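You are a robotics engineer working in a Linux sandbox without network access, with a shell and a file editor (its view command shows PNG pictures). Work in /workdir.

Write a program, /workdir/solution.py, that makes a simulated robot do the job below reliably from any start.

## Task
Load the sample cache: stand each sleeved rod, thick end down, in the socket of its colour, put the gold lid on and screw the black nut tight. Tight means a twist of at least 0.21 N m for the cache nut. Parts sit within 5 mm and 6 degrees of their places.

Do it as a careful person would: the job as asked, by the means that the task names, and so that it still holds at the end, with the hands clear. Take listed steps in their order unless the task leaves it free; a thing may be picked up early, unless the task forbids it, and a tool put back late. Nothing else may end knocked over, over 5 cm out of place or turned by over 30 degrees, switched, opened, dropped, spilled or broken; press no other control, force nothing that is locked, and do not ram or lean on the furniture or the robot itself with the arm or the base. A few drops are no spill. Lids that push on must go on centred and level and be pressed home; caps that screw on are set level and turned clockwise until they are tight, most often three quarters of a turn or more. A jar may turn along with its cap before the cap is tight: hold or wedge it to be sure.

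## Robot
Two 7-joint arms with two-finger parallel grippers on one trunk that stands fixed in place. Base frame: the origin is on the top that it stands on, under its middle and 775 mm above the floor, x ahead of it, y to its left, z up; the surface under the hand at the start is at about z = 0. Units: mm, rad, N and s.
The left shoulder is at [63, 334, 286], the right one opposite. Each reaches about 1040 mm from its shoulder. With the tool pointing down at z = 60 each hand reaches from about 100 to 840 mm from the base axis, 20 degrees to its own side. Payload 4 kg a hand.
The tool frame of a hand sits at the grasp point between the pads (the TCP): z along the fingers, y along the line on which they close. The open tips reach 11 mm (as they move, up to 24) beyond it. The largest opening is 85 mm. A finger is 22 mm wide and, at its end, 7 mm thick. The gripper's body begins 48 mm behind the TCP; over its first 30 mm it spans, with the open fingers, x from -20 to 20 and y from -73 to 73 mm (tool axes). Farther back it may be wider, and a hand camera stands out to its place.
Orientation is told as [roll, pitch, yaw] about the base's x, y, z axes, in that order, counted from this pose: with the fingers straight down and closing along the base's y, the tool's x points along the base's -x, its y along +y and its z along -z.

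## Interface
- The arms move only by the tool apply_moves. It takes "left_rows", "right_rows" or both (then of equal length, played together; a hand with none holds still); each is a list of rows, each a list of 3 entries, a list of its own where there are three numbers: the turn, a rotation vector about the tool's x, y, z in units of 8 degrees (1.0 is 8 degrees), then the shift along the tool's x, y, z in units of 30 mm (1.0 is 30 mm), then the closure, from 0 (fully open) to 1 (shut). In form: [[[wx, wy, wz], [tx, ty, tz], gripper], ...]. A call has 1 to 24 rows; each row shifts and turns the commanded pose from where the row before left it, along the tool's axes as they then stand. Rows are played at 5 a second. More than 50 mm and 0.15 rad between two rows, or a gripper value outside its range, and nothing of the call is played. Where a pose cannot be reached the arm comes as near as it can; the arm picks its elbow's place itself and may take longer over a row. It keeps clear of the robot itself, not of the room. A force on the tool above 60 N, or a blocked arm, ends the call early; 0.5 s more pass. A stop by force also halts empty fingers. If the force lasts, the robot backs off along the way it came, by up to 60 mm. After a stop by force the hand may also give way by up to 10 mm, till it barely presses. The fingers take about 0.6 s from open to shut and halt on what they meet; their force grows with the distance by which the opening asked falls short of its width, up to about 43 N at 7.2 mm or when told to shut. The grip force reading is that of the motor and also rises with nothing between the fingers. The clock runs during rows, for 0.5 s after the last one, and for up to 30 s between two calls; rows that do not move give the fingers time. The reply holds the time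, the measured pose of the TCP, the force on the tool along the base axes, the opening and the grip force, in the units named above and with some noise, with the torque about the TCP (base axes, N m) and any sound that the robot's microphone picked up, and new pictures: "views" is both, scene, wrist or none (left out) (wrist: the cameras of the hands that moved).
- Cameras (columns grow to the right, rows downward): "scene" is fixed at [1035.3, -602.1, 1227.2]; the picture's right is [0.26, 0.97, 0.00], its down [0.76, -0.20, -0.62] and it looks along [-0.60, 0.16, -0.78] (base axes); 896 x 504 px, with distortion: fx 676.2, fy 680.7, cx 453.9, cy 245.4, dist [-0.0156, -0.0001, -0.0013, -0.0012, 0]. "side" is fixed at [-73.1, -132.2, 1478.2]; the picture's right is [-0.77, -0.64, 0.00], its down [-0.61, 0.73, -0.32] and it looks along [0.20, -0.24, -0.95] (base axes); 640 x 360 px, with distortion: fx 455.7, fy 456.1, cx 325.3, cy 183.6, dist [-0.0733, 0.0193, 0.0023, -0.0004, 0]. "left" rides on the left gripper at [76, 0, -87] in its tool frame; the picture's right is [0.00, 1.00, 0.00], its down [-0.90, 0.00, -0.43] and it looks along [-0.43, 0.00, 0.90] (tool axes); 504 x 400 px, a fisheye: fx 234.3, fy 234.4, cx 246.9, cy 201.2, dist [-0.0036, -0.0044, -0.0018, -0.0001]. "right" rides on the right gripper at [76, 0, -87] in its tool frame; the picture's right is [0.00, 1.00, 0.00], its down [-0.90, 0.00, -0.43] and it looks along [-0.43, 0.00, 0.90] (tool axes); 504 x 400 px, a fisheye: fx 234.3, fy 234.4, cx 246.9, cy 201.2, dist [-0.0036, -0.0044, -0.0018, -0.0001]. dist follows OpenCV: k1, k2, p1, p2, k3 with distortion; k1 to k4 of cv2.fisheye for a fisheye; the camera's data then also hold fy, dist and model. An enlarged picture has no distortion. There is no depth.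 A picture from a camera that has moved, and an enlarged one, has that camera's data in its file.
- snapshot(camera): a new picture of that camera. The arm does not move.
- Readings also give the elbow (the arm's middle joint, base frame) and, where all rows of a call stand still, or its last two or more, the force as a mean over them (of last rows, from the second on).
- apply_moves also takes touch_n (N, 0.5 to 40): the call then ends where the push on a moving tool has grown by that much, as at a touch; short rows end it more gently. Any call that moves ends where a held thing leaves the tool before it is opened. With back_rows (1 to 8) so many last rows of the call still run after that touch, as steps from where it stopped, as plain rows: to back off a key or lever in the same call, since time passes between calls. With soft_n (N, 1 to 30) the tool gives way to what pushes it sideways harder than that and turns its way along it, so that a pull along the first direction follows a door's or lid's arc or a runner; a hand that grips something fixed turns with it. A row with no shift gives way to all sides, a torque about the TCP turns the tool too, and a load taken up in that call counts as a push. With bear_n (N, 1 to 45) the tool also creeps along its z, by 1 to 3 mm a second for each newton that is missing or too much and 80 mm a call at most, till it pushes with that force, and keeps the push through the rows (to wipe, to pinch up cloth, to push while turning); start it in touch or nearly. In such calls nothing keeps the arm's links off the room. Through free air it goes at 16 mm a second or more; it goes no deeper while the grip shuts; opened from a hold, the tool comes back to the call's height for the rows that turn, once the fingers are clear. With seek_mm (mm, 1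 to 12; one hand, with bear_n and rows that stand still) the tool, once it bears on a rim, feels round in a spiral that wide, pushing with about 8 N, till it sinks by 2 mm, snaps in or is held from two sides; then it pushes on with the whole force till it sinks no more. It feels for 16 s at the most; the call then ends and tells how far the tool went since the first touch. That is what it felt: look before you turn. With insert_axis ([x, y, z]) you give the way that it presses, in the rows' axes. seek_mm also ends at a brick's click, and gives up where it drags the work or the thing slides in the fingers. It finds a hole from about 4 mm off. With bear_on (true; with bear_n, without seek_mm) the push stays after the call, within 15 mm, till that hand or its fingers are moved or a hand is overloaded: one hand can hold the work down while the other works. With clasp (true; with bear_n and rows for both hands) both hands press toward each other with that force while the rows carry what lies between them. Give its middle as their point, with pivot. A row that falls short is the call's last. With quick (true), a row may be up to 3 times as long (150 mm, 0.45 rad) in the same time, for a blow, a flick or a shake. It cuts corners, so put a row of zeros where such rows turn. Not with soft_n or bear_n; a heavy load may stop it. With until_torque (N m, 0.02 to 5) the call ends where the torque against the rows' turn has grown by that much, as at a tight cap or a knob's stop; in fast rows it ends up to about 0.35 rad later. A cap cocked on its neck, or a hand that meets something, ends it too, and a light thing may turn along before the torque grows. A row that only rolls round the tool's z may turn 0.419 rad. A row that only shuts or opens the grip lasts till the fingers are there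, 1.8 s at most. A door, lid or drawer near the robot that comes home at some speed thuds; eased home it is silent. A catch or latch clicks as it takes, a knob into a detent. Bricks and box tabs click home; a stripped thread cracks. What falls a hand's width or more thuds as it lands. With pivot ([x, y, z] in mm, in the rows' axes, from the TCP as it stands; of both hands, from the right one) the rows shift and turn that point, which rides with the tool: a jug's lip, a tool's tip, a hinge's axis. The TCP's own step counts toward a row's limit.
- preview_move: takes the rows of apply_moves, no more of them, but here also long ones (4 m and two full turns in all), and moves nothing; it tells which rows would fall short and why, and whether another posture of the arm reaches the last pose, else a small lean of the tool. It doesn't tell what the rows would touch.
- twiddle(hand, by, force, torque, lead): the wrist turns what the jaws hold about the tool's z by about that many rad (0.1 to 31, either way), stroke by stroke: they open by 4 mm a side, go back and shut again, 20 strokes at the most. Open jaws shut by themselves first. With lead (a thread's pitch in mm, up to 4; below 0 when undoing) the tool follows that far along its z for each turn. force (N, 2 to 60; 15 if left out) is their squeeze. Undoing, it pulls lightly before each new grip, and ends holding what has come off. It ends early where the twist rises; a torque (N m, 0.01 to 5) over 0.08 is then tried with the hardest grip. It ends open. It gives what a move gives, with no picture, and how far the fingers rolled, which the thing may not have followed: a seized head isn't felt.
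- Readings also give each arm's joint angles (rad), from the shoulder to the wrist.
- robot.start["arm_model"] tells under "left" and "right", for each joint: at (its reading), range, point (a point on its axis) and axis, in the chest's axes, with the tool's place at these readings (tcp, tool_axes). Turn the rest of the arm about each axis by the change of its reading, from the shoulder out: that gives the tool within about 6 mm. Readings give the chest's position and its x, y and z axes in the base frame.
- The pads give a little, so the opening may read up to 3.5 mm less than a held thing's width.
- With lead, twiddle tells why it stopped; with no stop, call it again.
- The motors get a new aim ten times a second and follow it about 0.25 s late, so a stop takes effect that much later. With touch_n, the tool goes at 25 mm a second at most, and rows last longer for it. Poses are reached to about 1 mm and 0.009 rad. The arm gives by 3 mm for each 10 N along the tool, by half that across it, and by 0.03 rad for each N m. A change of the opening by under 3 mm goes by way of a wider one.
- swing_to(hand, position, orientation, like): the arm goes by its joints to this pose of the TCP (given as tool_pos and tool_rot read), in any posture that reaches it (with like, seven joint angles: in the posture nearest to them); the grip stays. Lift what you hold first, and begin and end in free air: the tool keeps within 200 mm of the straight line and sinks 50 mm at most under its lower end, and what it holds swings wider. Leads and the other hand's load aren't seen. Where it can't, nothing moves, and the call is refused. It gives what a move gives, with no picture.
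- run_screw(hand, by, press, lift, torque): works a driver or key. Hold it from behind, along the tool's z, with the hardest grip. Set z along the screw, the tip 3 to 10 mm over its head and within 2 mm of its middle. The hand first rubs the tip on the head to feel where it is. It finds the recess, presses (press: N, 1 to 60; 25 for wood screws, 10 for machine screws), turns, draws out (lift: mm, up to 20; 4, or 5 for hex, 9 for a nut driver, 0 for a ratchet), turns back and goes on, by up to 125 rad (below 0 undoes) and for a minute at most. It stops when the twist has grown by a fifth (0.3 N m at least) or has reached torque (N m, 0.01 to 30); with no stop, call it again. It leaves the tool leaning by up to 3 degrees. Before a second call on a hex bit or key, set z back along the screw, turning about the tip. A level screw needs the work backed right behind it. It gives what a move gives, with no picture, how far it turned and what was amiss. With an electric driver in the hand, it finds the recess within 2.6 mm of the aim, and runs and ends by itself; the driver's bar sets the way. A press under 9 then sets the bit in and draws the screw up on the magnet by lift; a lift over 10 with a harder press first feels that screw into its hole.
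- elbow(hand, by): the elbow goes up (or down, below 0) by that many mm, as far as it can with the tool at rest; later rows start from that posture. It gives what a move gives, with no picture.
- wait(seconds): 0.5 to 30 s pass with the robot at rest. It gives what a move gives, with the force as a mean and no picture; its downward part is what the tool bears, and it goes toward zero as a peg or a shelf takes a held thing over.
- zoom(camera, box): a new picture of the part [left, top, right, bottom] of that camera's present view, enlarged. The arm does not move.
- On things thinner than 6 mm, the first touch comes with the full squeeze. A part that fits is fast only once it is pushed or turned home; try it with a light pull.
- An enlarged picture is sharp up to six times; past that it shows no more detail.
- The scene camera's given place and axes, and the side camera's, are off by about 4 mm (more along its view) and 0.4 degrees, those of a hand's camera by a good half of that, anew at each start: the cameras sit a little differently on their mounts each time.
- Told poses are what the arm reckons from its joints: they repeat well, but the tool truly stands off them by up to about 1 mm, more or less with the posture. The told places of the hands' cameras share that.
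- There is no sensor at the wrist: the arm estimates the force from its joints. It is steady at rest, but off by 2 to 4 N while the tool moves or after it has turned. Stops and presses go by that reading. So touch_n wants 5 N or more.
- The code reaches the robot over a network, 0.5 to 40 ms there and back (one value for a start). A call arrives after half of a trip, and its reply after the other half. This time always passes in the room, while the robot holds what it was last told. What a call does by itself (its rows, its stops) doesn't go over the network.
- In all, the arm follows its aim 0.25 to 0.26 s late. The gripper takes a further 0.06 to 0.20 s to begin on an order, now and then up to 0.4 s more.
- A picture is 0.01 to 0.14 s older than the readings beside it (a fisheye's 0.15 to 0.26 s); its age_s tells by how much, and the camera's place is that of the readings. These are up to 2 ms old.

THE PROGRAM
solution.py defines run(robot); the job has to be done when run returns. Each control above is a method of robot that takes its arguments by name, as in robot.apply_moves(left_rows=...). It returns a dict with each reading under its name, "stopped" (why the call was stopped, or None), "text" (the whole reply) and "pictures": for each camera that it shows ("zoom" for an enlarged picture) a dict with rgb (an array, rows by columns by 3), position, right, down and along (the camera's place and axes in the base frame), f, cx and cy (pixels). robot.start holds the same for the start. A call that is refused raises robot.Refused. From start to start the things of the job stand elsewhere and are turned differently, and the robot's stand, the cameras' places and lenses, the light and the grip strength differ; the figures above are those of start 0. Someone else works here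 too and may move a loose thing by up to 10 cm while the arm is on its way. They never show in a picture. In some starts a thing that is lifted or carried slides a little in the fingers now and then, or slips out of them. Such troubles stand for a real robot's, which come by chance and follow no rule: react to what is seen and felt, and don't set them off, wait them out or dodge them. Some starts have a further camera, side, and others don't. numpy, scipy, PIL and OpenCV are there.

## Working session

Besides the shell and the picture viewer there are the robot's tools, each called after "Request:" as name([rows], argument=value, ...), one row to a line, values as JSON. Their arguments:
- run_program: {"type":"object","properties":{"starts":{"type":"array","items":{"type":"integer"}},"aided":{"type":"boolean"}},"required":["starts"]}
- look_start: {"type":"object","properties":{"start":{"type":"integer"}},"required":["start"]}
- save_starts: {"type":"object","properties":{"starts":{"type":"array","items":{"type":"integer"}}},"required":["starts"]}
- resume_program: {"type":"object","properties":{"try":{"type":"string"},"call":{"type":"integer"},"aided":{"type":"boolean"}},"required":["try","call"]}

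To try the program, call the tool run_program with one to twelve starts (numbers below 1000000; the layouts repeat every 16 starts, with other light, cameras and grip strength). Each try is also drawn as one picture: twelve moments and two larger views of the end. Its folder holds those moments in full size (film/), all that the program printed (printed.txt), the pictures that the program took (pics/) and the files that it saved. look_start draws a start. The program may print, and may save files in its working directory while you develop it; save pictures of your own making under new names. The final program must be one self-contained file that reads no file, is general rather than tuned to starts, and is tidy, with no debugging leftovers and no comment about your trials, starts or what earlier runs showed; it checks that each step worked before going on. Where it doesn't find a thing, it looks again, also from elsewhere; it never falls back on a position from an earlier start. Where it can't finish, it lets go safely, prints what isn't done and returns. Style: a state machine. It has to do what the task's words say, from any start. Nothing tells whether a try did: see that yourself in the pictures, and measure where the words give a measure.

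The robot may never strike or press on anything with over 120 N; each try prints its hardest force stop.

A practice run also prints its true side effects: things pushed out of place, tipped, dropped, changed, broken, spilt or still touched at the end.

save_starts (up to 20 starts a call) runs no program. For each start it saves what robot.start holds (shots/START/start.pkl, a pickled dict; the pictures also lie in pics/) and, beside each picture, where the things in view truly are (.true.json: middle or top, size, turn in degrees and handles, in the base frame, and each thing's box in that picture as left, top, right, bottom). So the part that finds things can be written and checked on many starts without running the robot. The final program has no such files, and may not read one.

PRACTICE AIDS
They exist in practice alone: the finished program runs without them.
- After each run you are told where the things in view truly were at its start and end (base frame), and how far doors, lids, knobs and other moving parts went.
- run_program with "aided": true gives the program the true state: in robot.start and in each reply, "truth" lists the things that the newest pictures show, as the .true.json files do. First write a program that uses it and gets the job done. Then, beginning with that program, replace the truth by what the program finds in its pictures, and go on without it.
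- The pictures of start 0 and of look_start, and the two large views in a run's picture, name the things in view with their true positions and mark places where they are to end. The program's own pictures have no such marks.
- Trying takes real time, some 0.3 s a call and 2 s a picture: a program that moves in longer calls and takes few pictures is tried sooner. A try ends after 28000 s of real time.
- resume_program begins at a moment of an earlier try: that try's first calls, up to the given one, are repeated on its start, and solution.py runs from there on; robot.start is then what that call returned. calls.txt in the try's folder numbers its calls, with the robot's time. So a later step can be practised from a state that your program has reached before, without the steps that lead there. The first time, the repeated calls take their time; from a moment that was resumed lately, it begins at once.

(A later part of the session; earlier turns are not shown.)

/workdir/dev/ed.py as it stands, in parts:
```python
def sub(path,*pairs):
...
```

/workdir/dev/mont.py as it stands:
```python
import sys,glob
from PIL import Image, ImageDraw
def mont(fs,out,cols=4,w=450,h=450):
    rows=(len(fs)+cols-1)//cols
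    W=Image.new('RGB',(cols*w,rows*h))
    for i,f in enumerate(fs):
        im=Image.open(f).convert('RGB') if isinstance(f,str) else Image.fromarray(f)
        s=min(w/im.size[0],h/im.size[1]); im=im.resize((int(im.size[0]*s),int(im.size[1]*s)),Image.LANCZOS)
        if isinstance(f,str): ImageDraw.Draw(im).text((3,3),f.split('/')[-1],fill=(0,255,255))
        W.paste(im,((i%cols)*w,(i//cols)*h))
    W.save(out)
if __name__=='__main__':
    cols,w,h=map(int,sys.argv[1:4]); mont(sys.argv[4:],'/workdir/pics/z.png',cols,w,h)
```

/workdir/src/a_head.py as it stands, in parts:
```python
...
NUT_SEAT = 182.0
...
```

```bash
cd /workdir && cat src/d_job.py; cat build.sh; cat dev/spy.py
```

```text
# ---------------------------------------------------------------- the job

class State(Enum):
    PARK_OTHER_ARM = auto()
    FIND_CACHE = auto()
    MEASURE_CACHE = auto()
    FIND_RODS = auto()
    PICK_ROD = auto()
    SEAT_ROD = auto()
    CHECK_RODS = auto()
    PICK_LID = auto()
    SEAT_LID = auto()
    PICK_NUT = auto()
    START_NUT = auto()
    TIGHTEN_NUT = auto()
    BACK_OFF = auto()
    WITHDRAW = auto()
    END = auto()


class Job:
    """The state machine: each state is the method of its name and gives the next state."""

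    MOST_VISITS = 6

    def __init__(self, robot):
        self.robot = robot
        self.hand = Hand(robot, "right")
        self.cache = None
        self.holes = None
        self.brightness = None
        self.places = {}  # where the rods (by colour), the lid and the nut were last seen
        self.done = set()  # the colours of the seated rods, "rods", "lid", "nut" and "tight"
        self.held, self.hold, self.colour, self.taken_at = None, None, None, None

    def run(self):
        state, visits = State.PARK_OTHER_ARM, Counter()
        while state is not State.END:
            visits[state, len(self.done)] += 1
            if visits[state, len(self.done)] > self.MOST_VISITS:
                print(f"Giving up at {state.name}.")
                state = State.END if state is State.WITHDRAW else State.WITHDRAW
                continue
            try:
                state = getattr(self, state.name.lower())()
            except (Blocked, self.robot.Refused) as trouble:
                print(f"{state.name} was interrupted: {trouble}")
                state = state if state is State.WITHDRAW else State.BACK_OFF
        self.report()

    def next_step(self):
        if self.cache is None or not self.cache.colours:
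            return State.FIND_CACHE
        if self.held:
            return {ROD: State.SEAT_ROD, LID: State.SEAT_LID, NUT: State.START_NUT}[self.held]
        if self.missing():
            return State.PICK_ROD if self.places.keys() & self.missing() else State.FIND_RODS
        for step, state in (("rods", State.CHECK_RODS), ("lid", State.PICK_LID),
                            ("nut", State.PICK_NUT), ("tight", State.TIGHTEN_NUT)):
            if step not in self.done:
                return state
        return State.WITHDRAW

    def missing(self):
        return [colour for colour in COLOURS if colour not in self.done]

    def report(self):
        left = [f"the {colour} rod is not in its socket" for colour in self.missing()]
        left += [words for step, words in (("lid", "the lid is not on"),
                                           ("nut", "the nut is not on"),
                                           ("tight", "the nut is not tight"))
                 if step not in self.done]
        print("Not done: " + "; ".join(left) + "." if left else "The cache is loaded and shut.")

    # The states.

    def park_other_arm(self):
        other = Hand(self.robot, "left")
        swing = turn(UP * (0.1 - other.bearing(other.position)))
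        place = other.shoulder + swing @ (other.position - other.shoulder)
        other.travel(at_height(place, CARRY_HEIGHT), swing @ other.axes, CARRY_HEIGHT)
        return State.FIND_CACHE

    def find_cache(self):
        for view, spot in self.scan(self.cache and self.cache.foot):
            self.brightness = self.brightness or ambient(view)
            if "lid" in self.done:
                score, foot = find_rings(view, at_height(spot, LID_SEAT), 200, LID.rings[1:], 1.0)
                if score > 0.55:
                    self.cache.foot = at_height(foot, 0)
                    return self.next_step()
                continue
            score, cache = find_cache(view, spot, 250, 1.0)
            if score > 0.55:
                self.cache = Cache(cache.foot, cache.yaw, self.cache and self.cache.colours)
                return State.MEASURE_CACHE
        return State.FIND_CACHE

    def measure_cache(self):
        """Views from four sides give the cache's pose, its colours and the camera's mount."""
        hand, rough, views, sightings = self.hand, self.cache, [], []
        for twist, offset in ((-1, 0), (-1, 110), (1, 110), (1, 0)):
            yaw = hand.easy_yaw(rough.foot) + twist * np.pi / 2
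            self.travel(*hand.camera_over(rough.foot, yaw, self.clear_height(), offset))
            view = hand.look(rough.foot + UP * SOCKET_TOP, 70)
            score, cache = find_cache(view, rough.foot, 12, 0.5)
            if score < 0.35:
                return State.FIND_CACHE
            cache.yaw = rough.yaw + wrap(6 * (cache.yaw - rough.yaw)) / 6
            views.append(view)
            sightings += [(view, k, view.project(mouth))
                          for k, mouth in seen_mouths(view, cache).items()]
            view = hand.look(cache.foot + UP * STUD_TOP, 22)
            tip = find_stud(view, cache.foot)
            if tip is not None:
                sightings.append((view, 6, view.project(tip)))
        if len(sightings) < 8:
            return State.FIND_CACHE
        mount, cache, misfit = calibrate(sightings, rough, hand.mount, 3 if rough.colours else 0.03)
        if misfit > 0.6:
            return State.FIND_CACHE
        cache.colours = socket_colours(views, cache, rough.colours)
        hand.mount, self.cache = mount, cache
        return self.next_step()

    def find_rods(self):
        if self.locate_rack():
            rods = [rod for rod in map(self.inspect_rod, self.holes) if rod]
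            wanted = [COLOURS.index(colour) for colour in self.missing()]
            table = np.reshape([misfit[wanted] for _, misfit in rods], (len(rods), len(wanted)))
            for i, j in zip(*linear_sum_assignment(table)):
                if table[i, j] < rods[i][1].min() + 1:
                    self.places[COLOURS[wanted[j]]] = rods[i][0]
        return State.PICK_ROD if self.places.keys() & self.missing() else State.CHECK_RODS

    def pick_rod(self):
        self.colour = min(self.places.keys() & self.missing(),
                          key=lambda colour: np.linalg.norm(self.places[colour] - self.cache.foot))
        rod = self.inspect_rod(self.places.pop(self.colour))
        if not rod or rod[1][COLOURS.index(self.colour)] > rod[1].min() + 1:
            return State.FIND_RODS
        self.pick_up(ROD, rod[0])
        return self.next_step()

    def seat_rod(self):
        hand, mouth = self.hand, self.cache.mouth(self.colour)
        easy = hand.easy_yaw(mouth)
        yaw = easy + wrap(2 * (self.outward(mouth) - easy)) / 2  # the fingers close along the ring
        if not self.sight_stud(yaw):
            return State.FIND_CACHE
        mouth = self.cache.mouth(self.colour)
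        if self.insert(mouth, SOCKET_FLOOR, yaw):
            seat = at_height(mouth, SOCKET_FLOOR)
            self.let_go(10, seat)
            foot, _ = self.sight(ROD, seat)
            if foot is not None and np.linalg.norm(foot - seat) < 4.5:
                self.done.add(self.colour)
            else:
                return State.CHECK_RODS
        return self.next_step()

    def check_rods(self):
        """See from above which sockets hold a rod that is all the way down."""
        hand, foot = self.hand, self.cache.foot
        self.travel(*hand.camera_over(foot, hand.easy_yaw(foot), CLEAR_HEIGHT, 25))
        view = hand.look(at_height(foot, SOCKET_FLOOR + ROD.height), 60)
        self.done = {colour for colour in COLOURS if find_rings(
            view, at_height(self.cache.mouth(colour), SOCKET_FLOOR), 4, ROD.rings, 0.3)[0] > 0.55}
        if not self.missing():
            self.done.add("rods")
        return self.next_step()

    def pick_lid(self):
        return self.fetch(LID)

    def seat_lid(self):
        return self.put_on_stud(LID, LID_SEAT)

    def pick_nut(self):
        return self.fetch(NUT)

    def start_nut(self):
        return self.put_on_stud(NUT, NUT_START)

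    def tighten_nut(self):
        hand = self.hand
        hand.set_opening(NUT.width + 20)
        if not self.sight_stud(hand.easy_yaw(self.cache.foot)):
            return State.FIND_CACHE
        height = self.height_on_stud(NUT, NUT_START)
        if height is None:
            self.done.discard("nut")
            return self.next_step()
        hand.settle(at_height(self.cache.foot, hand.position[2]))
        if hand.lower(height + NUT.grasp):
            raise Blocked("the fingers met something above the nut")
        most = 2 * np.pi * (max(height - NUT_SEAT, 0) + 2) / THREAD_PITCH
        tight = hand.screw(most, THREAD_PITCH, TIGHT_TORQUE) and hand.wrench(0.15, TIGHT_TORQUE)
        if tight:
            hand.wrench(0.13, 1.5 * TIGHT_TORQUE)
        hand.grip(NUT.width + 20)
        height = self.height_on_stud(NUT, NUT_SEAT)
        if tight and height is not None and height < NUT_SEAT + 1.5:
            self.done.add("tight")
        return self.next_step()

    def back_off(self):
        """After a stop in free air: see what the hand still holds, and get it clear."""
        if not self.holding():
            self.hand.grip(max(self.hand.opening, ROD.width + 10))
        self.hand.lift_elbow()
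        self.hand.rise(self.clear_height(), step=10)
        return self.next_step()

    def withdraw(self):
        """Put back what the hand holds and lift it clear."""
        if self.holding():
            position, axes = self.taken_at
            self.travel(position + UP * 60, axes)
            self.hand.lower(position[2] - 10)
            self.hand.grip(self.held.width + 20)
            self.held = None
        self.hand.rise(CARRY_HEIGHT)
        return State.END

    # Looking.

    def scan(self, first):
        """Pictures from above, as (view, spot): of first, if given, then all round the arm."""
        hand = self.hand
        spots = [at_height(hand.shoulder, 0) + radius * level(np.radians(bearing))
                 for radius, bearings in ((370, (-80, -40, 5, 40)), (570, (25, -5, -35, -65, -90)))
                 for bearing in bearings]
        for spot in spots if first is None else [at_height(first, 0), *spots]:
            self.travel(*hand.camera_over(spot, hand.easy_yaw(spot), CARRY_HEIGHT, 60))
            yield hand.look(spot, 220), spot

    def locate_rack(self):
        hand = self.hand
        for view, spot in self.scan(None if self.holes is None else self.holes.mean(axis=0)):
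            score, holes = find_rack(view, spot, 220)
            if score > 0.45:
                spot = at_height(holes.mean(axis=0), 0)
                self.travel(*hand.camera_over(spot, hand.easy_yaw(spot), CARRY_HEIGHT, 40))
                score, holes = find_rack(hand.look(spot, 200), spot, 80, 1.0)
                if score > 0.5:
                    self.holes = holes
                    return True
        return False

    def locate(self, part):
        """Where the lid or the nut stands, or None."""
        hand = self.hand
        for view, spot in self.scan(self.places.get(part.name)):
            found = peaks(ring_map(view, spot, 250, 1.0, part.rings), spot, 1.0, 0.5, 20)
            for foot in [foot for _, foot in found if self.is_free(foot)][:2]:
                self.travel(*hand.camera_over(foot, self.facing_cache(foot), CLEAR_HEIGHT, 40))
                score, foot = find_rings(hand.look(foot, 110), foot, 15, part.rings, 0.6)
                if score > 0.7:
                    return foot
        return None

    def sight(self, part, foot):
        """From a hover: the exact foot of the upright part near foot (or None), and the view."""
        top = foot + UP * part.height
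        view = self.hand.look([top, (top + foot) / 2], part.rings[-1][1] + 14)
        outline = UPPER_ROD if part is ROD else part.outline
        score, foot = fit_upright(view, outline, foot, np.eye(3)[:2], (8, 8))
        return foot if score > 0.55 else None, view

    def inspect_rod(self, foot):
        """Hover over a place in the rack: (foot, colour misfits) of the rod there, or None."""
        hand = self.hand
        hand.set_opening(ROD.width + 24)
        hover = foot + UP * (ROD.grasp + HOVER + 10)
        near = np.linalg.norm(hand.position - hover) < 100
        hand.travel(hover, pointing_down(hand.easy_yaw(foot)), hover[2] if near else CLEAR_HEIGHT)
        foot, view = self.sight(ROD, foot)
        rgb = None if foot is None else wall_colour(view, foot, UP, SLEEVE_RADIUS, 98, 124)
        return None if rgb is None else (foot, colour_misfit(rgb, self.brightness))

    def sight_stud(self, yaw):
        """Look down on the stud; tells whether the cache still stands where it stood."""
        hand, cache = self.hand, self.cache
        offset = 35 if self.held is ROD else 0
        self.travel(*hand.camera_over(cache.foot, yaw, self.clear_height(), offset))
        tip = find_stud(hand.look(cache.foot + UP * STUD_TOP, 22), cache.foot)
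        if tip is None or (np.linalg.norm((tip - cache.foot)[:2]) > 2 and self.missing()):
            return False
        cache.foot = at_height(tip, 0)
        return True

    def height_on_stud(self, part, expected):
        """Hover over the stud: the height of the part's foot on it, or None if it isn't there."""
        hand, foot = self.hand, at_height(self.cache.foot, expected)
        hover = foot + UP * (part.grasp + HOVER)
        hand.travel(hover, pointing_down(hand.easy_yaw(foot)), hover[2])
        view = hand.look(foot + UP * part.height, part.rings[-1][1] + 14)
        score, foot = fit_upright(view, part.outline, foot, (hand.axes[:, 1], UP), (2, 12))
        return foot[2] if score > 0.5 else None

    def measure_hold(self):
        """See how the held part sits in the fingers, in case it has slid."""
        hand, part = self.hand, self.held
        foot, _ = foot_and_axis(part, self.hold)
        ends = hand.position + np.array([foot, self.hold[:3]]) @ hand.axes.T
        score, hold = fit_hold(hand.look(ends, part.rings[-1][1] + 16), part, self.hold)
        if score > 0.6:
            if abs(foot_and_axis(part, hold)[0][0] - foot[0]) < 1.5:
                hold[[0, 3]] = self.hold[[0, 3]]
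            self.hold = hold * [1, 0, 1, 1, 0]

    # Handling.

    def holding(self):
        if self.held and abs(self.hand.opening - self.held.width) > 4:
            print(f"The {self.held.name} is not in the fingers.")
            self.held = None
        return self.held is not None

    def clear_height(self):
        return CARRY_HEIGHT if self.held is ROD else CLEAR_HEIGHT

    def travel(self, position, axes):
        if self.hand.position[2] > CLEAR_HEIGHT - 5:
            self.hand.lift_elbow()
        self.hand.travel(position, axes, self.clear_height())

    def outward(self, point):
        return np.arctan2(point[1] - self.cache.foot[1], point[0] - self.cache.foot[0])

    def facing_cache(self, point):
        """The yaw that keeps the camera on the side away from the cache, if the wrist allows."""
        easy = self.hand.easy_yaw(point)
        return easy + np.clip(wrap(self.outward(point) + np.pi - easy), -2.4, 2.4)

    def is_free(self, point):
        """Whether a point of the table lies outside the cache and the rack."""
        return np.linalg.norm(point - self.cache.foot) > PLATE_RADIUS + 10 and (
            self.holes is None or np.linalg.norm(self.holes - point, axis=1).min() > 45)

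    def pick_up(self, part, foot):
        """From a hover, take the upright part that stands at foot."""
        hand, axes = self.hand, self.hand.aim[1]
        grasp = foot + UP * part.grasp
        hand.move((grasp + UP * HOVER, axes), rest=2)
        hand.settle(grasp + UP * HOVER)
        if hand.lower(grasp[2], step=5):
            raise Blocked(f"the fingers met something above the {part.name}")
        hand.grip(0)
        x, _, z = (foot + UP * part.height - hand.position) @ hand.axes
        self.hold = np.array([x, 0, z, np.arctan2(hand.axes[2, 0], -hand.axes[2, 2]), 0])
        self.held, self.taken_at = part, hand.aim
        if not self.holding():
            hand.grip(part.width + 24)

    def fetch(self, part):
        hand = self.hand
        hand.set_opening(part.width + 22)
        foot = self.locate(part)
        if foot is not None:
            self.places[part.name] = foot
            lean = max(0.0, 112 - np.linalg.norm(foot - self.cache.foot)) / 130
            axes = pointing_down(self.facing_cache(foot)) @ turn([0, -lean, 0])
            self.travel(foot + UP * (part.grasp + HOVER), axes)
            foot, _ = self.sight(part, foot)
        if foot is not None:
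            self.pick_up(part, foot)
        return self.next_step()

    def insert(self, entry, seat, yaw):
        """Lower the held part's foot through entry to the seat's height; tells if it went in."""
        hand = self.hand
        self.measure_hold()
        foot, _ = foot_and_axis(self.held, self.hold)
        axes = pointing_down(yaw) @ turn([0, self.hold[3], 0])
        self.travel(entry + UP * 12 - axes @ foot, axes)
        hand.settle(entry + UP * 12, foot)
        bottom = seat - 8 - (axes @ foot)[2]
        for push in (lambda: hand.lower(bottom), lambda: hand.lower(bottom, 12, 2), hand.feel_in):
            push()
            if not self.holding():
                raise Blocked("the fingers are empty")
            self.measure_hold()
            reached = hand.position + hand.axes @ foot_and_axis(self.held, self.hold)[0]
            if entry[2] - reached[2] > 0.65 * (entry[2] - seat):
                return True
        hand.rise(hand.position[2] + 25, step=5)
        return False

    def let_go(self, gap, seat):
        """Open the fingers by gap and lift them to a hover over the part at its seat."""
        part, self.held = self.held, None
        self.hand.grip(part.width + gap)
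        self.hand.rise(seat[2] + part.grasp + HOVER, step=15)

    def put_on_stud(self, part, seat):
        yaw = self.hand.easy_yaw(self.cache.foot)
        if not self.sight_stud(yaw):
            return State.FIND_CACHE
        if self.insert(self.cache.foot + UP * STUD_TOP, seat, yaw):
            self.let_go(20, at_height(self.cache.foot, seat))
            height = self.height_on_stud(part, seat)
            if height is not None and height < seat + 2.5:
                self.done.add(part.name)
        return self.next_step()


def run(robot):
    Job(robot).run()
#!/bin/bash
cd /workdir; (cat src/a_head.py src/b_vision.py; echo; cat src/c_hand.py src/d_job.py; for f in "$@"; do cat dev/$f.py; done) > solution.py; python3 -c "import ast;ast.parse(open('solution.py').read())"; wc -l solution.py


# ======== development wrapper
import pickle, sys as _sys, time as _time
LOG=[]; ROB=[]; NOTES=open('notes.txt','w')
def note(*a): print(f'[{ROB[0].n} {ROB[0].t:.0f}s]',*a,file=NOTES,flush=True)
_look=Hand.look
def look(self,*a):
    v=_look(self,*a); f=_sys._getframe(1)
    LOG.append(dict(pic=v.picture,pos=v.tool_position,mount=self.mount.copy(),truth=ROB[0].truth,t=self.reply['time_s'],tag=f'{ROB[0].n} {f.f_code.co_name} {f.f_back.f_code.co_name}')); return v
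Hand.look=look
def brief(r):
    if isinstance(r,(tuple,list)): return '('+', '.join(brief(x) for x in r[:8])+')'
    if isinstance(r,(float,np.floating)): return f'{r:.2f}'
    if isinstance(r,View): return 'view'
    if isinstance(r,Part): return r.name
    if isinstance(r,np.ndarray) and r.ndim>1: return str(r.mean(0))
    return str(r)
def watch(owner,name):
    f=owner[name] if isinstance(owner,dict) else getattr(owner,name)
    def g(*a,**k):
        r=f(*a,**k); note('   ',name,brief(r)); return r
    owner.__setitem__(name,g) if isinstance(owner,dict) else setattr(owner,name,g)
for _n in WATCH if 'WATCH' in globals() else ('find_cache','find_rack','fit_upright','fit_hold','find_stud','calibrate','socket_colours','find_rings'): watch(globals(),_n)
for _n in ('inspect_rod','height_on_stud'): watch(Job,_n)
for _n in ('screw','wrench'): watch(Hand,_n)
_lower=Hand.lower
def lower(self,*a,**k):
    r=_lower(self,*a,**k); j=JOB[0]
    note('    lower',r,self.position,*(['foot',self.position+self.axes@foot_and_axis(j.held,j.hold)[0]] if j.held else [])); return r
Hand.lower=lower
def stateful(name):
    f=getattr(Job,name)
    def g(self):
        note(name.upper(),self.colour if name=='seat_rod' else ''); return f(self)
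    setattr(Job,name,g)
for _s in State:
    if _s is not State.END: stateful(_s.name.lower())
class Spy:
    def __init__(s,r): s.r=r; s.start=r.start; s.Refused=r.Refused; s.truth=None; s.f=open('trace.txt','w'); s.n=0; s.t=0
    def __getattr__(s,n):
        def call(**k):
            r=getattr(s.r,n)(**k); s.truth=r.get('truth'); s.n+=1; s.t=r.get('time_s',s.t)
            if 'right_tool_pos' in r:
                words=' / '.join(l for l in r['text'].split('\n') if not l.startswith(('left_','right_','chest','time_s','right j')))
                print(s.n,n,{a:(len(b) if 'rows' in a else b) for a,b in k.items()},r['time_s'],r['right_tool_pos'],r['right_tool_rot'],'F',r['right_contact_force'],'T',r['right_torque'],'w',r['right_grip_width'],r['right_grip_force'],'q',r['right_joint angles'],words,file=s.f,flush=True)
                if 'seek_mm' in k or 'until_torque' in k or n=='twiddle' or (r['stopped'] and 'touch_n' not in k): note('   >',n,'SEEK' if 'seek_mm' in k else '',r['right_tool_pos'],r['right_torque'],r['right_grip_width'],words)
            return r
        return call
JOB=[]
def run(robot):
    np.set_printoptions(precision=2,suppress=True,linewidth=200)
    ROB.append(Spy(robot)); JOB.append(Job(ROB[0]))
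    try: JOB[0].run()
    finally: pickle.dump(LOG,open('log.pkl','wb')); note('END',sorted(JOB[0].done))
```

```bash
cd /workdir && sed -n 112,175p runs/013_start32/notes.txt; awk '$1>=153 && $1<=160' runs/013_start32/trace.txt | cut -c1-330; cat runs/013_start32/printed.txt; ls runs/013_start32
```

```text
[147 210s] PICK_LID 
[151 214s]     find_rings (0.88, [  20.25 -836.58    0.  ])
[153 216s]     fit_upright (0.80, [  19.84 -836.19    0.  ])
[155 220s]     lower False [  20.2 -836.1   36.2]
[156 221s] SEAT_LID 
[157 223s]    > apply_moves  [19.4, -836.2, 227.2] [0.2, -0.17, 0.07] 0.0 stopped in row 7 (right hand): the held thing left the tool; the commanded pose is now the measured one
[157 223s] BACK_OFF 
[159 225s] PICK_LID 
[163 229s]     find_rings (0.89, [  19.65 -835.38    0.  ])
[165 232s]     fit_upright (0.80, [  19.06 -835.4     0.  ])
[168 236s]     lower False [  19.2 -835.2   36.9]
[169 237s] SEAT_LID 
[171 241s]     find_rings (0.98, [  85.28 -646.59    0.  ])
[171 241s]     find_stud [  85.35 -646.63  195.  ]
[172 241s]     fit_hold (0.75, [ 0.24 -0.45 12.89 -0.   -0.01])
[177 249s]     lower True [  85.6 -646.2  195.7] foot [  85.71 -646.54  155.81]
[178 249s]     fit_hold (0.68, [ 0.26 -0.17 12.25 -0.   -0.01])
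[182 254s]     fit_upright (0.68, [  85.9  -646.58  155.4 ])
[182 254s]     height_on_stud 155.40
[182 254s] PICK_NUT 
[186 258s]     find_rings (0.98, [ 122.25 -804.98    0.  ])
[188 260s]     fit_upright (0.85, [ 121.55 -804.31    0.  ])
[190 263s]     lower False [ 121.4 -804.6   25.5]
[191 264s] START_NUT 
[193 268s]     find_rings (0.99, [  85.35 -646.43    0.  ])
[193 268s]     find_stud [  85.39 -646.41  195.  ]
[194 268s]     fit_hold (0.81, [ 0.89  0.01  6.35 -0.    0.03])
[196 271s]     lower True [  84.9 -646.6  218.7] foot [  84.96 -646.42  195.35]
[197 271s]     fit_hold (0.84, [ 0.78 -0.05  6.57 -0.    0.03])
[198 273s]     lower True [  84.8 -646.3  218.2] foot [  84.86 -646.17  194.63]
[199 273s]     fit_hold (0.86, [ 0.35 -0.17  6.53 -0.    0.01])
[200 290s]    > apply_moves SEEK [87.0, -647.6, 214.3] [0.14, -0.09, 0.0] 31.3 the right tool went since the first touch: [2.0, -0.5, -3.8]
[201 290s]     fit_hold (0.87, [ 0.43 -0.17  6.43 -0.    0.01])
[205 295s]     fit_upright (0.81, [  85.52 -646.39  190.03])
[205 295s]     height_on_stud 190.03
[205 295s] TIGHTEN_NUT 
[207 297s]     find_rings (1.00, [  85.19 -646.41    0.  ])
[207 297s]     find_stud [  85.26 -646.41  195.  ]
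[209 298s]     fit_upright (0.81, [  85.51 -646.39  190.18])
[209 298s]     height_on_stud 190.18
[211 302s]     lower False [  85.7 -646.2  215.6]
[212 367s]    > twiddle  [84.7, -645.5, 213.7] [0.92, 0.59, -0.63] 46.8 fingers rolled: 16.755 / strokes: 6
[213 427s]    > twiddle  [84.7, -645.5, 212.0] [0.81, 0.5, -0.7] 46.1 fingers rolled: 12.566 / strokes: 5
[214 480s]    > twiddle  [84.5, -645.3, 211.1] [0.98, 0.29, -0.41] 47.3 fingers rolled: 8.744 / strokes: 5 / stopped: the twist at the wrist rose to the torque asked for
[214 480s]     screw True
[216 482s]    > apply_moves  [84.5, -645.3, 211.2] [-0.17, 0.08, -0.14] 30.8 stopped in row 4 (right hand): the torque grew by the amount asked; the commanded pose is now the measured one
[216 482s]     wrench True
[218 486s]    > apply_moves  [84.6, -645.4, 211.1] [-0.44, 0.15, 0.24] 30.8 
[218 486s]     wrench False
[222 493s]     fit_upright (0.82, [  85.2  -646.42  182.82])
[222 493s]     height_on_stud 182.82
[222 493s] WITHDRAW 
[223 495s] END ['black', 'blue', 'green', 'lid', 'nut', 'red', 'rods', 'tight', 'white', 'yellow']
154 apply_moves {'right_rows': 3} 217.8 [20.0, -836.0, 69.4] [-0.002, 0.001, 1.244] F [-0.8, 1.5, -1.1] T [-0.42, -0.19, 0.06] w 47.6 0.1 q [-1.236, 0.82, 0.702, 1.628, -0.632, 0.929, 0.271] 
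155 apply_moves {'right_rows': 7, 'touch_n': 7.0} 219.7 [20.2, -836.1, 36.2] [0.0, 0.001, 1.243] F [-0.1, -0.8, 0.2] T [0.15, 0.12, -0.05] w 47.6 0.1 q [-1.257, 0.873, 0.663, 1.646, -0.67, 0.862, 0.298] 
156 apply_moves {'right_rows': 1} 220.8 [20.3, -836.1, 36.8] [0.0, 0.001, 1.244] F [-0.1, -0.4, 1.3] T [0.08, 0.22, 0.02] w 24.0 38.8 q [-1.255, 0.871, 0.663, 1.646, -0.67, 0.862, 0.298] 
157 apply_moves {'right_rows': 16} 222.6 [19.4, -836.2, 227.2] [-0.003, 0.01, 1.243] F [-1.7, -0.9, 0.7] T [0.2, -0.17, 0.07] w 0.0 31.6 q [-1.187, 0.609, 0.798, 1.435, -0.447, 1.272, 0.122] stopped in row 7 (right hand): the held thing left the tool; the commanded pose is now the measured one
158 apply_moves {'right_rows': 1} 223.5 [20.5, -835.6, 224.7] [-0.003, 0.007, 1.245] F [-0.8, -0.7, 0.3] T [0.11, -0.03, 0.1] w 26.0 0.0 q [-1.187, 0.613, 0.796, 1.436, -0.447, 1.272, 0.124] 
159 apply_moves {'right_rows': 7} 225.4 [20.2, -835.2, 258.5] [-0.003, 0.007, 1.245] F [-0.6, -1.0, -0.7] T [0.09, -0.08, 0.04] w 26.0 0.1 q [-1.189, 0.581, 0.806, 1.368, -0.421, 1.36, 0.099] 
160 apply_moves {'right_rows': 6} 227.1 [21.8, -821.2, 359.4] [0.004, -0.002, 1.49] F [0.2, -0.7, -0.1] T [0.07, 0.18, -0.05] w 47.9 0.0 q [-1.229, 0.494, 0.766, 1.143, -0.332, 1.627, 0.26] 
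SEAT_LID was interrupted: stopped in row 7 (right hand): the held thing left the tool; the commanded pose is now the measured one
The lid is not in the fingers.
The cache is loaded and shut.
calls.txt
film
film.png
log.pkl
notes.txt
pics
printed.txt
solution.py
trace.txt
```

```bash
cd /workdir && grep -n -B8 -A5 SEEK runs/013_start38/notes.txt | cut -c1-260; cat dev/summ.sh; cat dev/L.py; cat dev/exp1.py; cat dev/ed.py
```

```text
128-[177 254s] START_NUT 
129-[179 258s]     find_rings (1.00, [  85.09 -645.43    0.  ])
130-[179 258s]     find_stud [  85.15 -645.47  195.  ]
131-[180 258s]     fit_hold (0.80, [ 0.09 -0.16  8.54 -0.   -0.03])
132-[182 261s]     lower True [  85.  -646.2  220.1] foot [  85.03 -645.68  194.56]
133-[183 261s]     fit_hold (0.86, [ 0.14 -0.19  8.53 -0.   -0.02])
134-[184 263s]     lower True [  85.1 -645.8  219.6] foot [  85.13 -645.28  194.07]
135-[185 263s]     fit_hold (0.85, [ 0.21 -0.17  8.38 -0.   -0.02])
136:[186 280s]    > apply_moves SEEK [84.8, -644.9, 215.1] [0.27, -0.19, -0.02] 30.8 the right tool went since the first touch: [-0.1, 0.1, -0.1]
137-[187 280s]     fit_hold (0.82, [ 0.18  0.01  8.27 -0.    0.01])
138-[191 285s]     fit_upright (0.80, [  84.69 -645.51  190.78])
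139-[191 285s]     height_on_stud 190.78
140-[191 285s] TIGHTEN_NUT 
141-[193 287s]     find_rings (0.99, [  84.75 -644.87    0.  ])
for d in runs/$1_*; do echo ${d##*start} $(grep -oE '\] [A-Z_]{5,}' $d/notes.txt | cut -c3- | tr '\n' ' ' | sed 's/PARK_OTHER_ARM FIND_CACHE MEASURE_CACHE FIND_RODS//; s/PICK_ROD SEAT_ROD /./g; s/CHECK_RODS PICK_LID SEAT_LID/L/; s/PICK_NUT START_NUT TIGHTEN_NUT WITHDRAW/N/' | cut -c1-250) '| lows' $(grep -c 'lower.*foot' $d/notes.txt) seek $(grep -c SEEK $d/notes.txt) '|' $(grep -B1 height_on $d/notes.txt | grep upright | sed -E 's/.*\(([0-9.]+), .* ([0-9.]+) *\]\)/\2/') '|' $(grep -oE 'rolled: [0-9.]+' $d/notes.txt | cut -c9- | paste -sd+ | python3 -c "import sys;print(round(eval(sys.stdin.read().strip() or '0'),1))") $(grep -E 'wrench|screw' $d/notes.txt | awk '{printf substr($NF,1,1)}') $(grep -oE 'in row [0-9]+ \(right hand\): the torque' $d/notes.txt | cut -c8-9); done
import sys,glob,pickle,os
sys.path.insert(0,'/workdir/dev')
for f in sorted(glob.glob('/workdir/src/*.py')): exec(compile(open(f).read(),f,'exec'))
from mont import mont
np.set_printoptions(precision=2,suppress=True,linewidth=200,legacy='1.25')
def load(d):
    out=[]
    for e in pickle.load(open(f'{d}/log.pkl' if '/' in d else f'/workdir/runs/{d}/log.pkl','rb')):
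        v=HandView(e['pic'],e['pos'],e['mount']); v.tag=e.get('tag',''); v.truth=e['truth']; v.t=e['t']; v.mount=e['mount']; out.append(v)
    return out
def img(v,txt=''):
    im=v.picture['rgb'].copy(); cv2.putText(im,txt or v.tag,(4,18),0,.6,(0,255,255),2); return im
def show(ims,cols=4,w=400,h=None): mont(ims,'/workdir/pics/z.png',cols,w,h or w)

def run(robot):
    np.set_printoptions(precision=3,suppress=True,linewidth=200)
    h=Hand(robot,'right') if 'arm_model' in robot.start and robot.start.get('pictures') else None
    if h is None:
        import pickle
        s=dict(robot.start); r=robot.snapshot(camera='right'); s['pictures']=r['pictures']
        s.setdefault('arm_model',{'right':dict(point=[[60.,-330,-128]],axis=[[0,0,1]]*7,tool_axes=[[0,0,-1]]*3)}); robot.start=s; h=Hand(robot,'right')
    def nut():
        r=robot.snapshot(camera='right'); return [(t['yaw']) for t in r['truth'] if 'cache' in t['name']]
    def tz():
        return np.mean([robot.wait(seconds=.5)['right_torque'][2] for _ in range(2)])
    home=h.aim
    for i in range(4):
        y0=yaw_of(h.axes); r=h.resists(.33); print('loose',r,round(yaw_of(h.axes)-y0,3),h.reading('torque'))
    h.grip(50)
    print('screw',h.screw(1.25,.33),nut())
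    h.closure=1-h.opening/85
    for rep in range(2):
        y0=yaw_of(h.axes); r=h.resists(.33); print('tight',r,round(yaw_of(h.axes)-y0,3),h.reply['stopped'],nut()); h.grip(50)
    h.grip(0); p,a=h.aim; y0=yaw_of(h.axes); print('zero',tz())
    for k in range(1,13):
        h.play([(p,a@turn([0,0,.008*k]))]*2); print(round(.008*k,3),round(y0-yaw_of(h.axes),3),h.reading('torque')[2],round(tz(),2),nut() if k%3==0 else '')
    h.grip(50); print('open',tz())
    h.rise(300); print(h.reading('elbow'),h.reading('joint angles'))
    h.take(robot.elbow(hand='right',by=300)); print(h.reply['text'][-300:],h.reading('elbow'),h.reading('joint angles'),h.position)
def sub(path,*pairs):
    p='/workdir/src/'+path; s=open(p).read()
    for a,b in zip(pairs[::2],pairs[1::2]):
        if isinstance(a,tuple):
            i=s.index(a[0]); j=s.index(a[1],i+1); s=s[:i]+b+s[j:]
        else:
            assert s.count(a)==1,(s.count(a),a); s=s.replace(a,b)
    open(p,'w').write(s)
```

```bash
cd /workdir/dev && python3 - <<'E'
from ed import sub
sub('d_job.py','height < NUT_SEAT + 1.5','height < NUT_SEAT + 2')
E
cd /workdir && ./build.sh spy && df -h /workdir | tail -1 && du -sh runs
```

```text
1122 solution.py
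/dev/vda        252G  4.5G   77G   6% /
3.1G	runs
```

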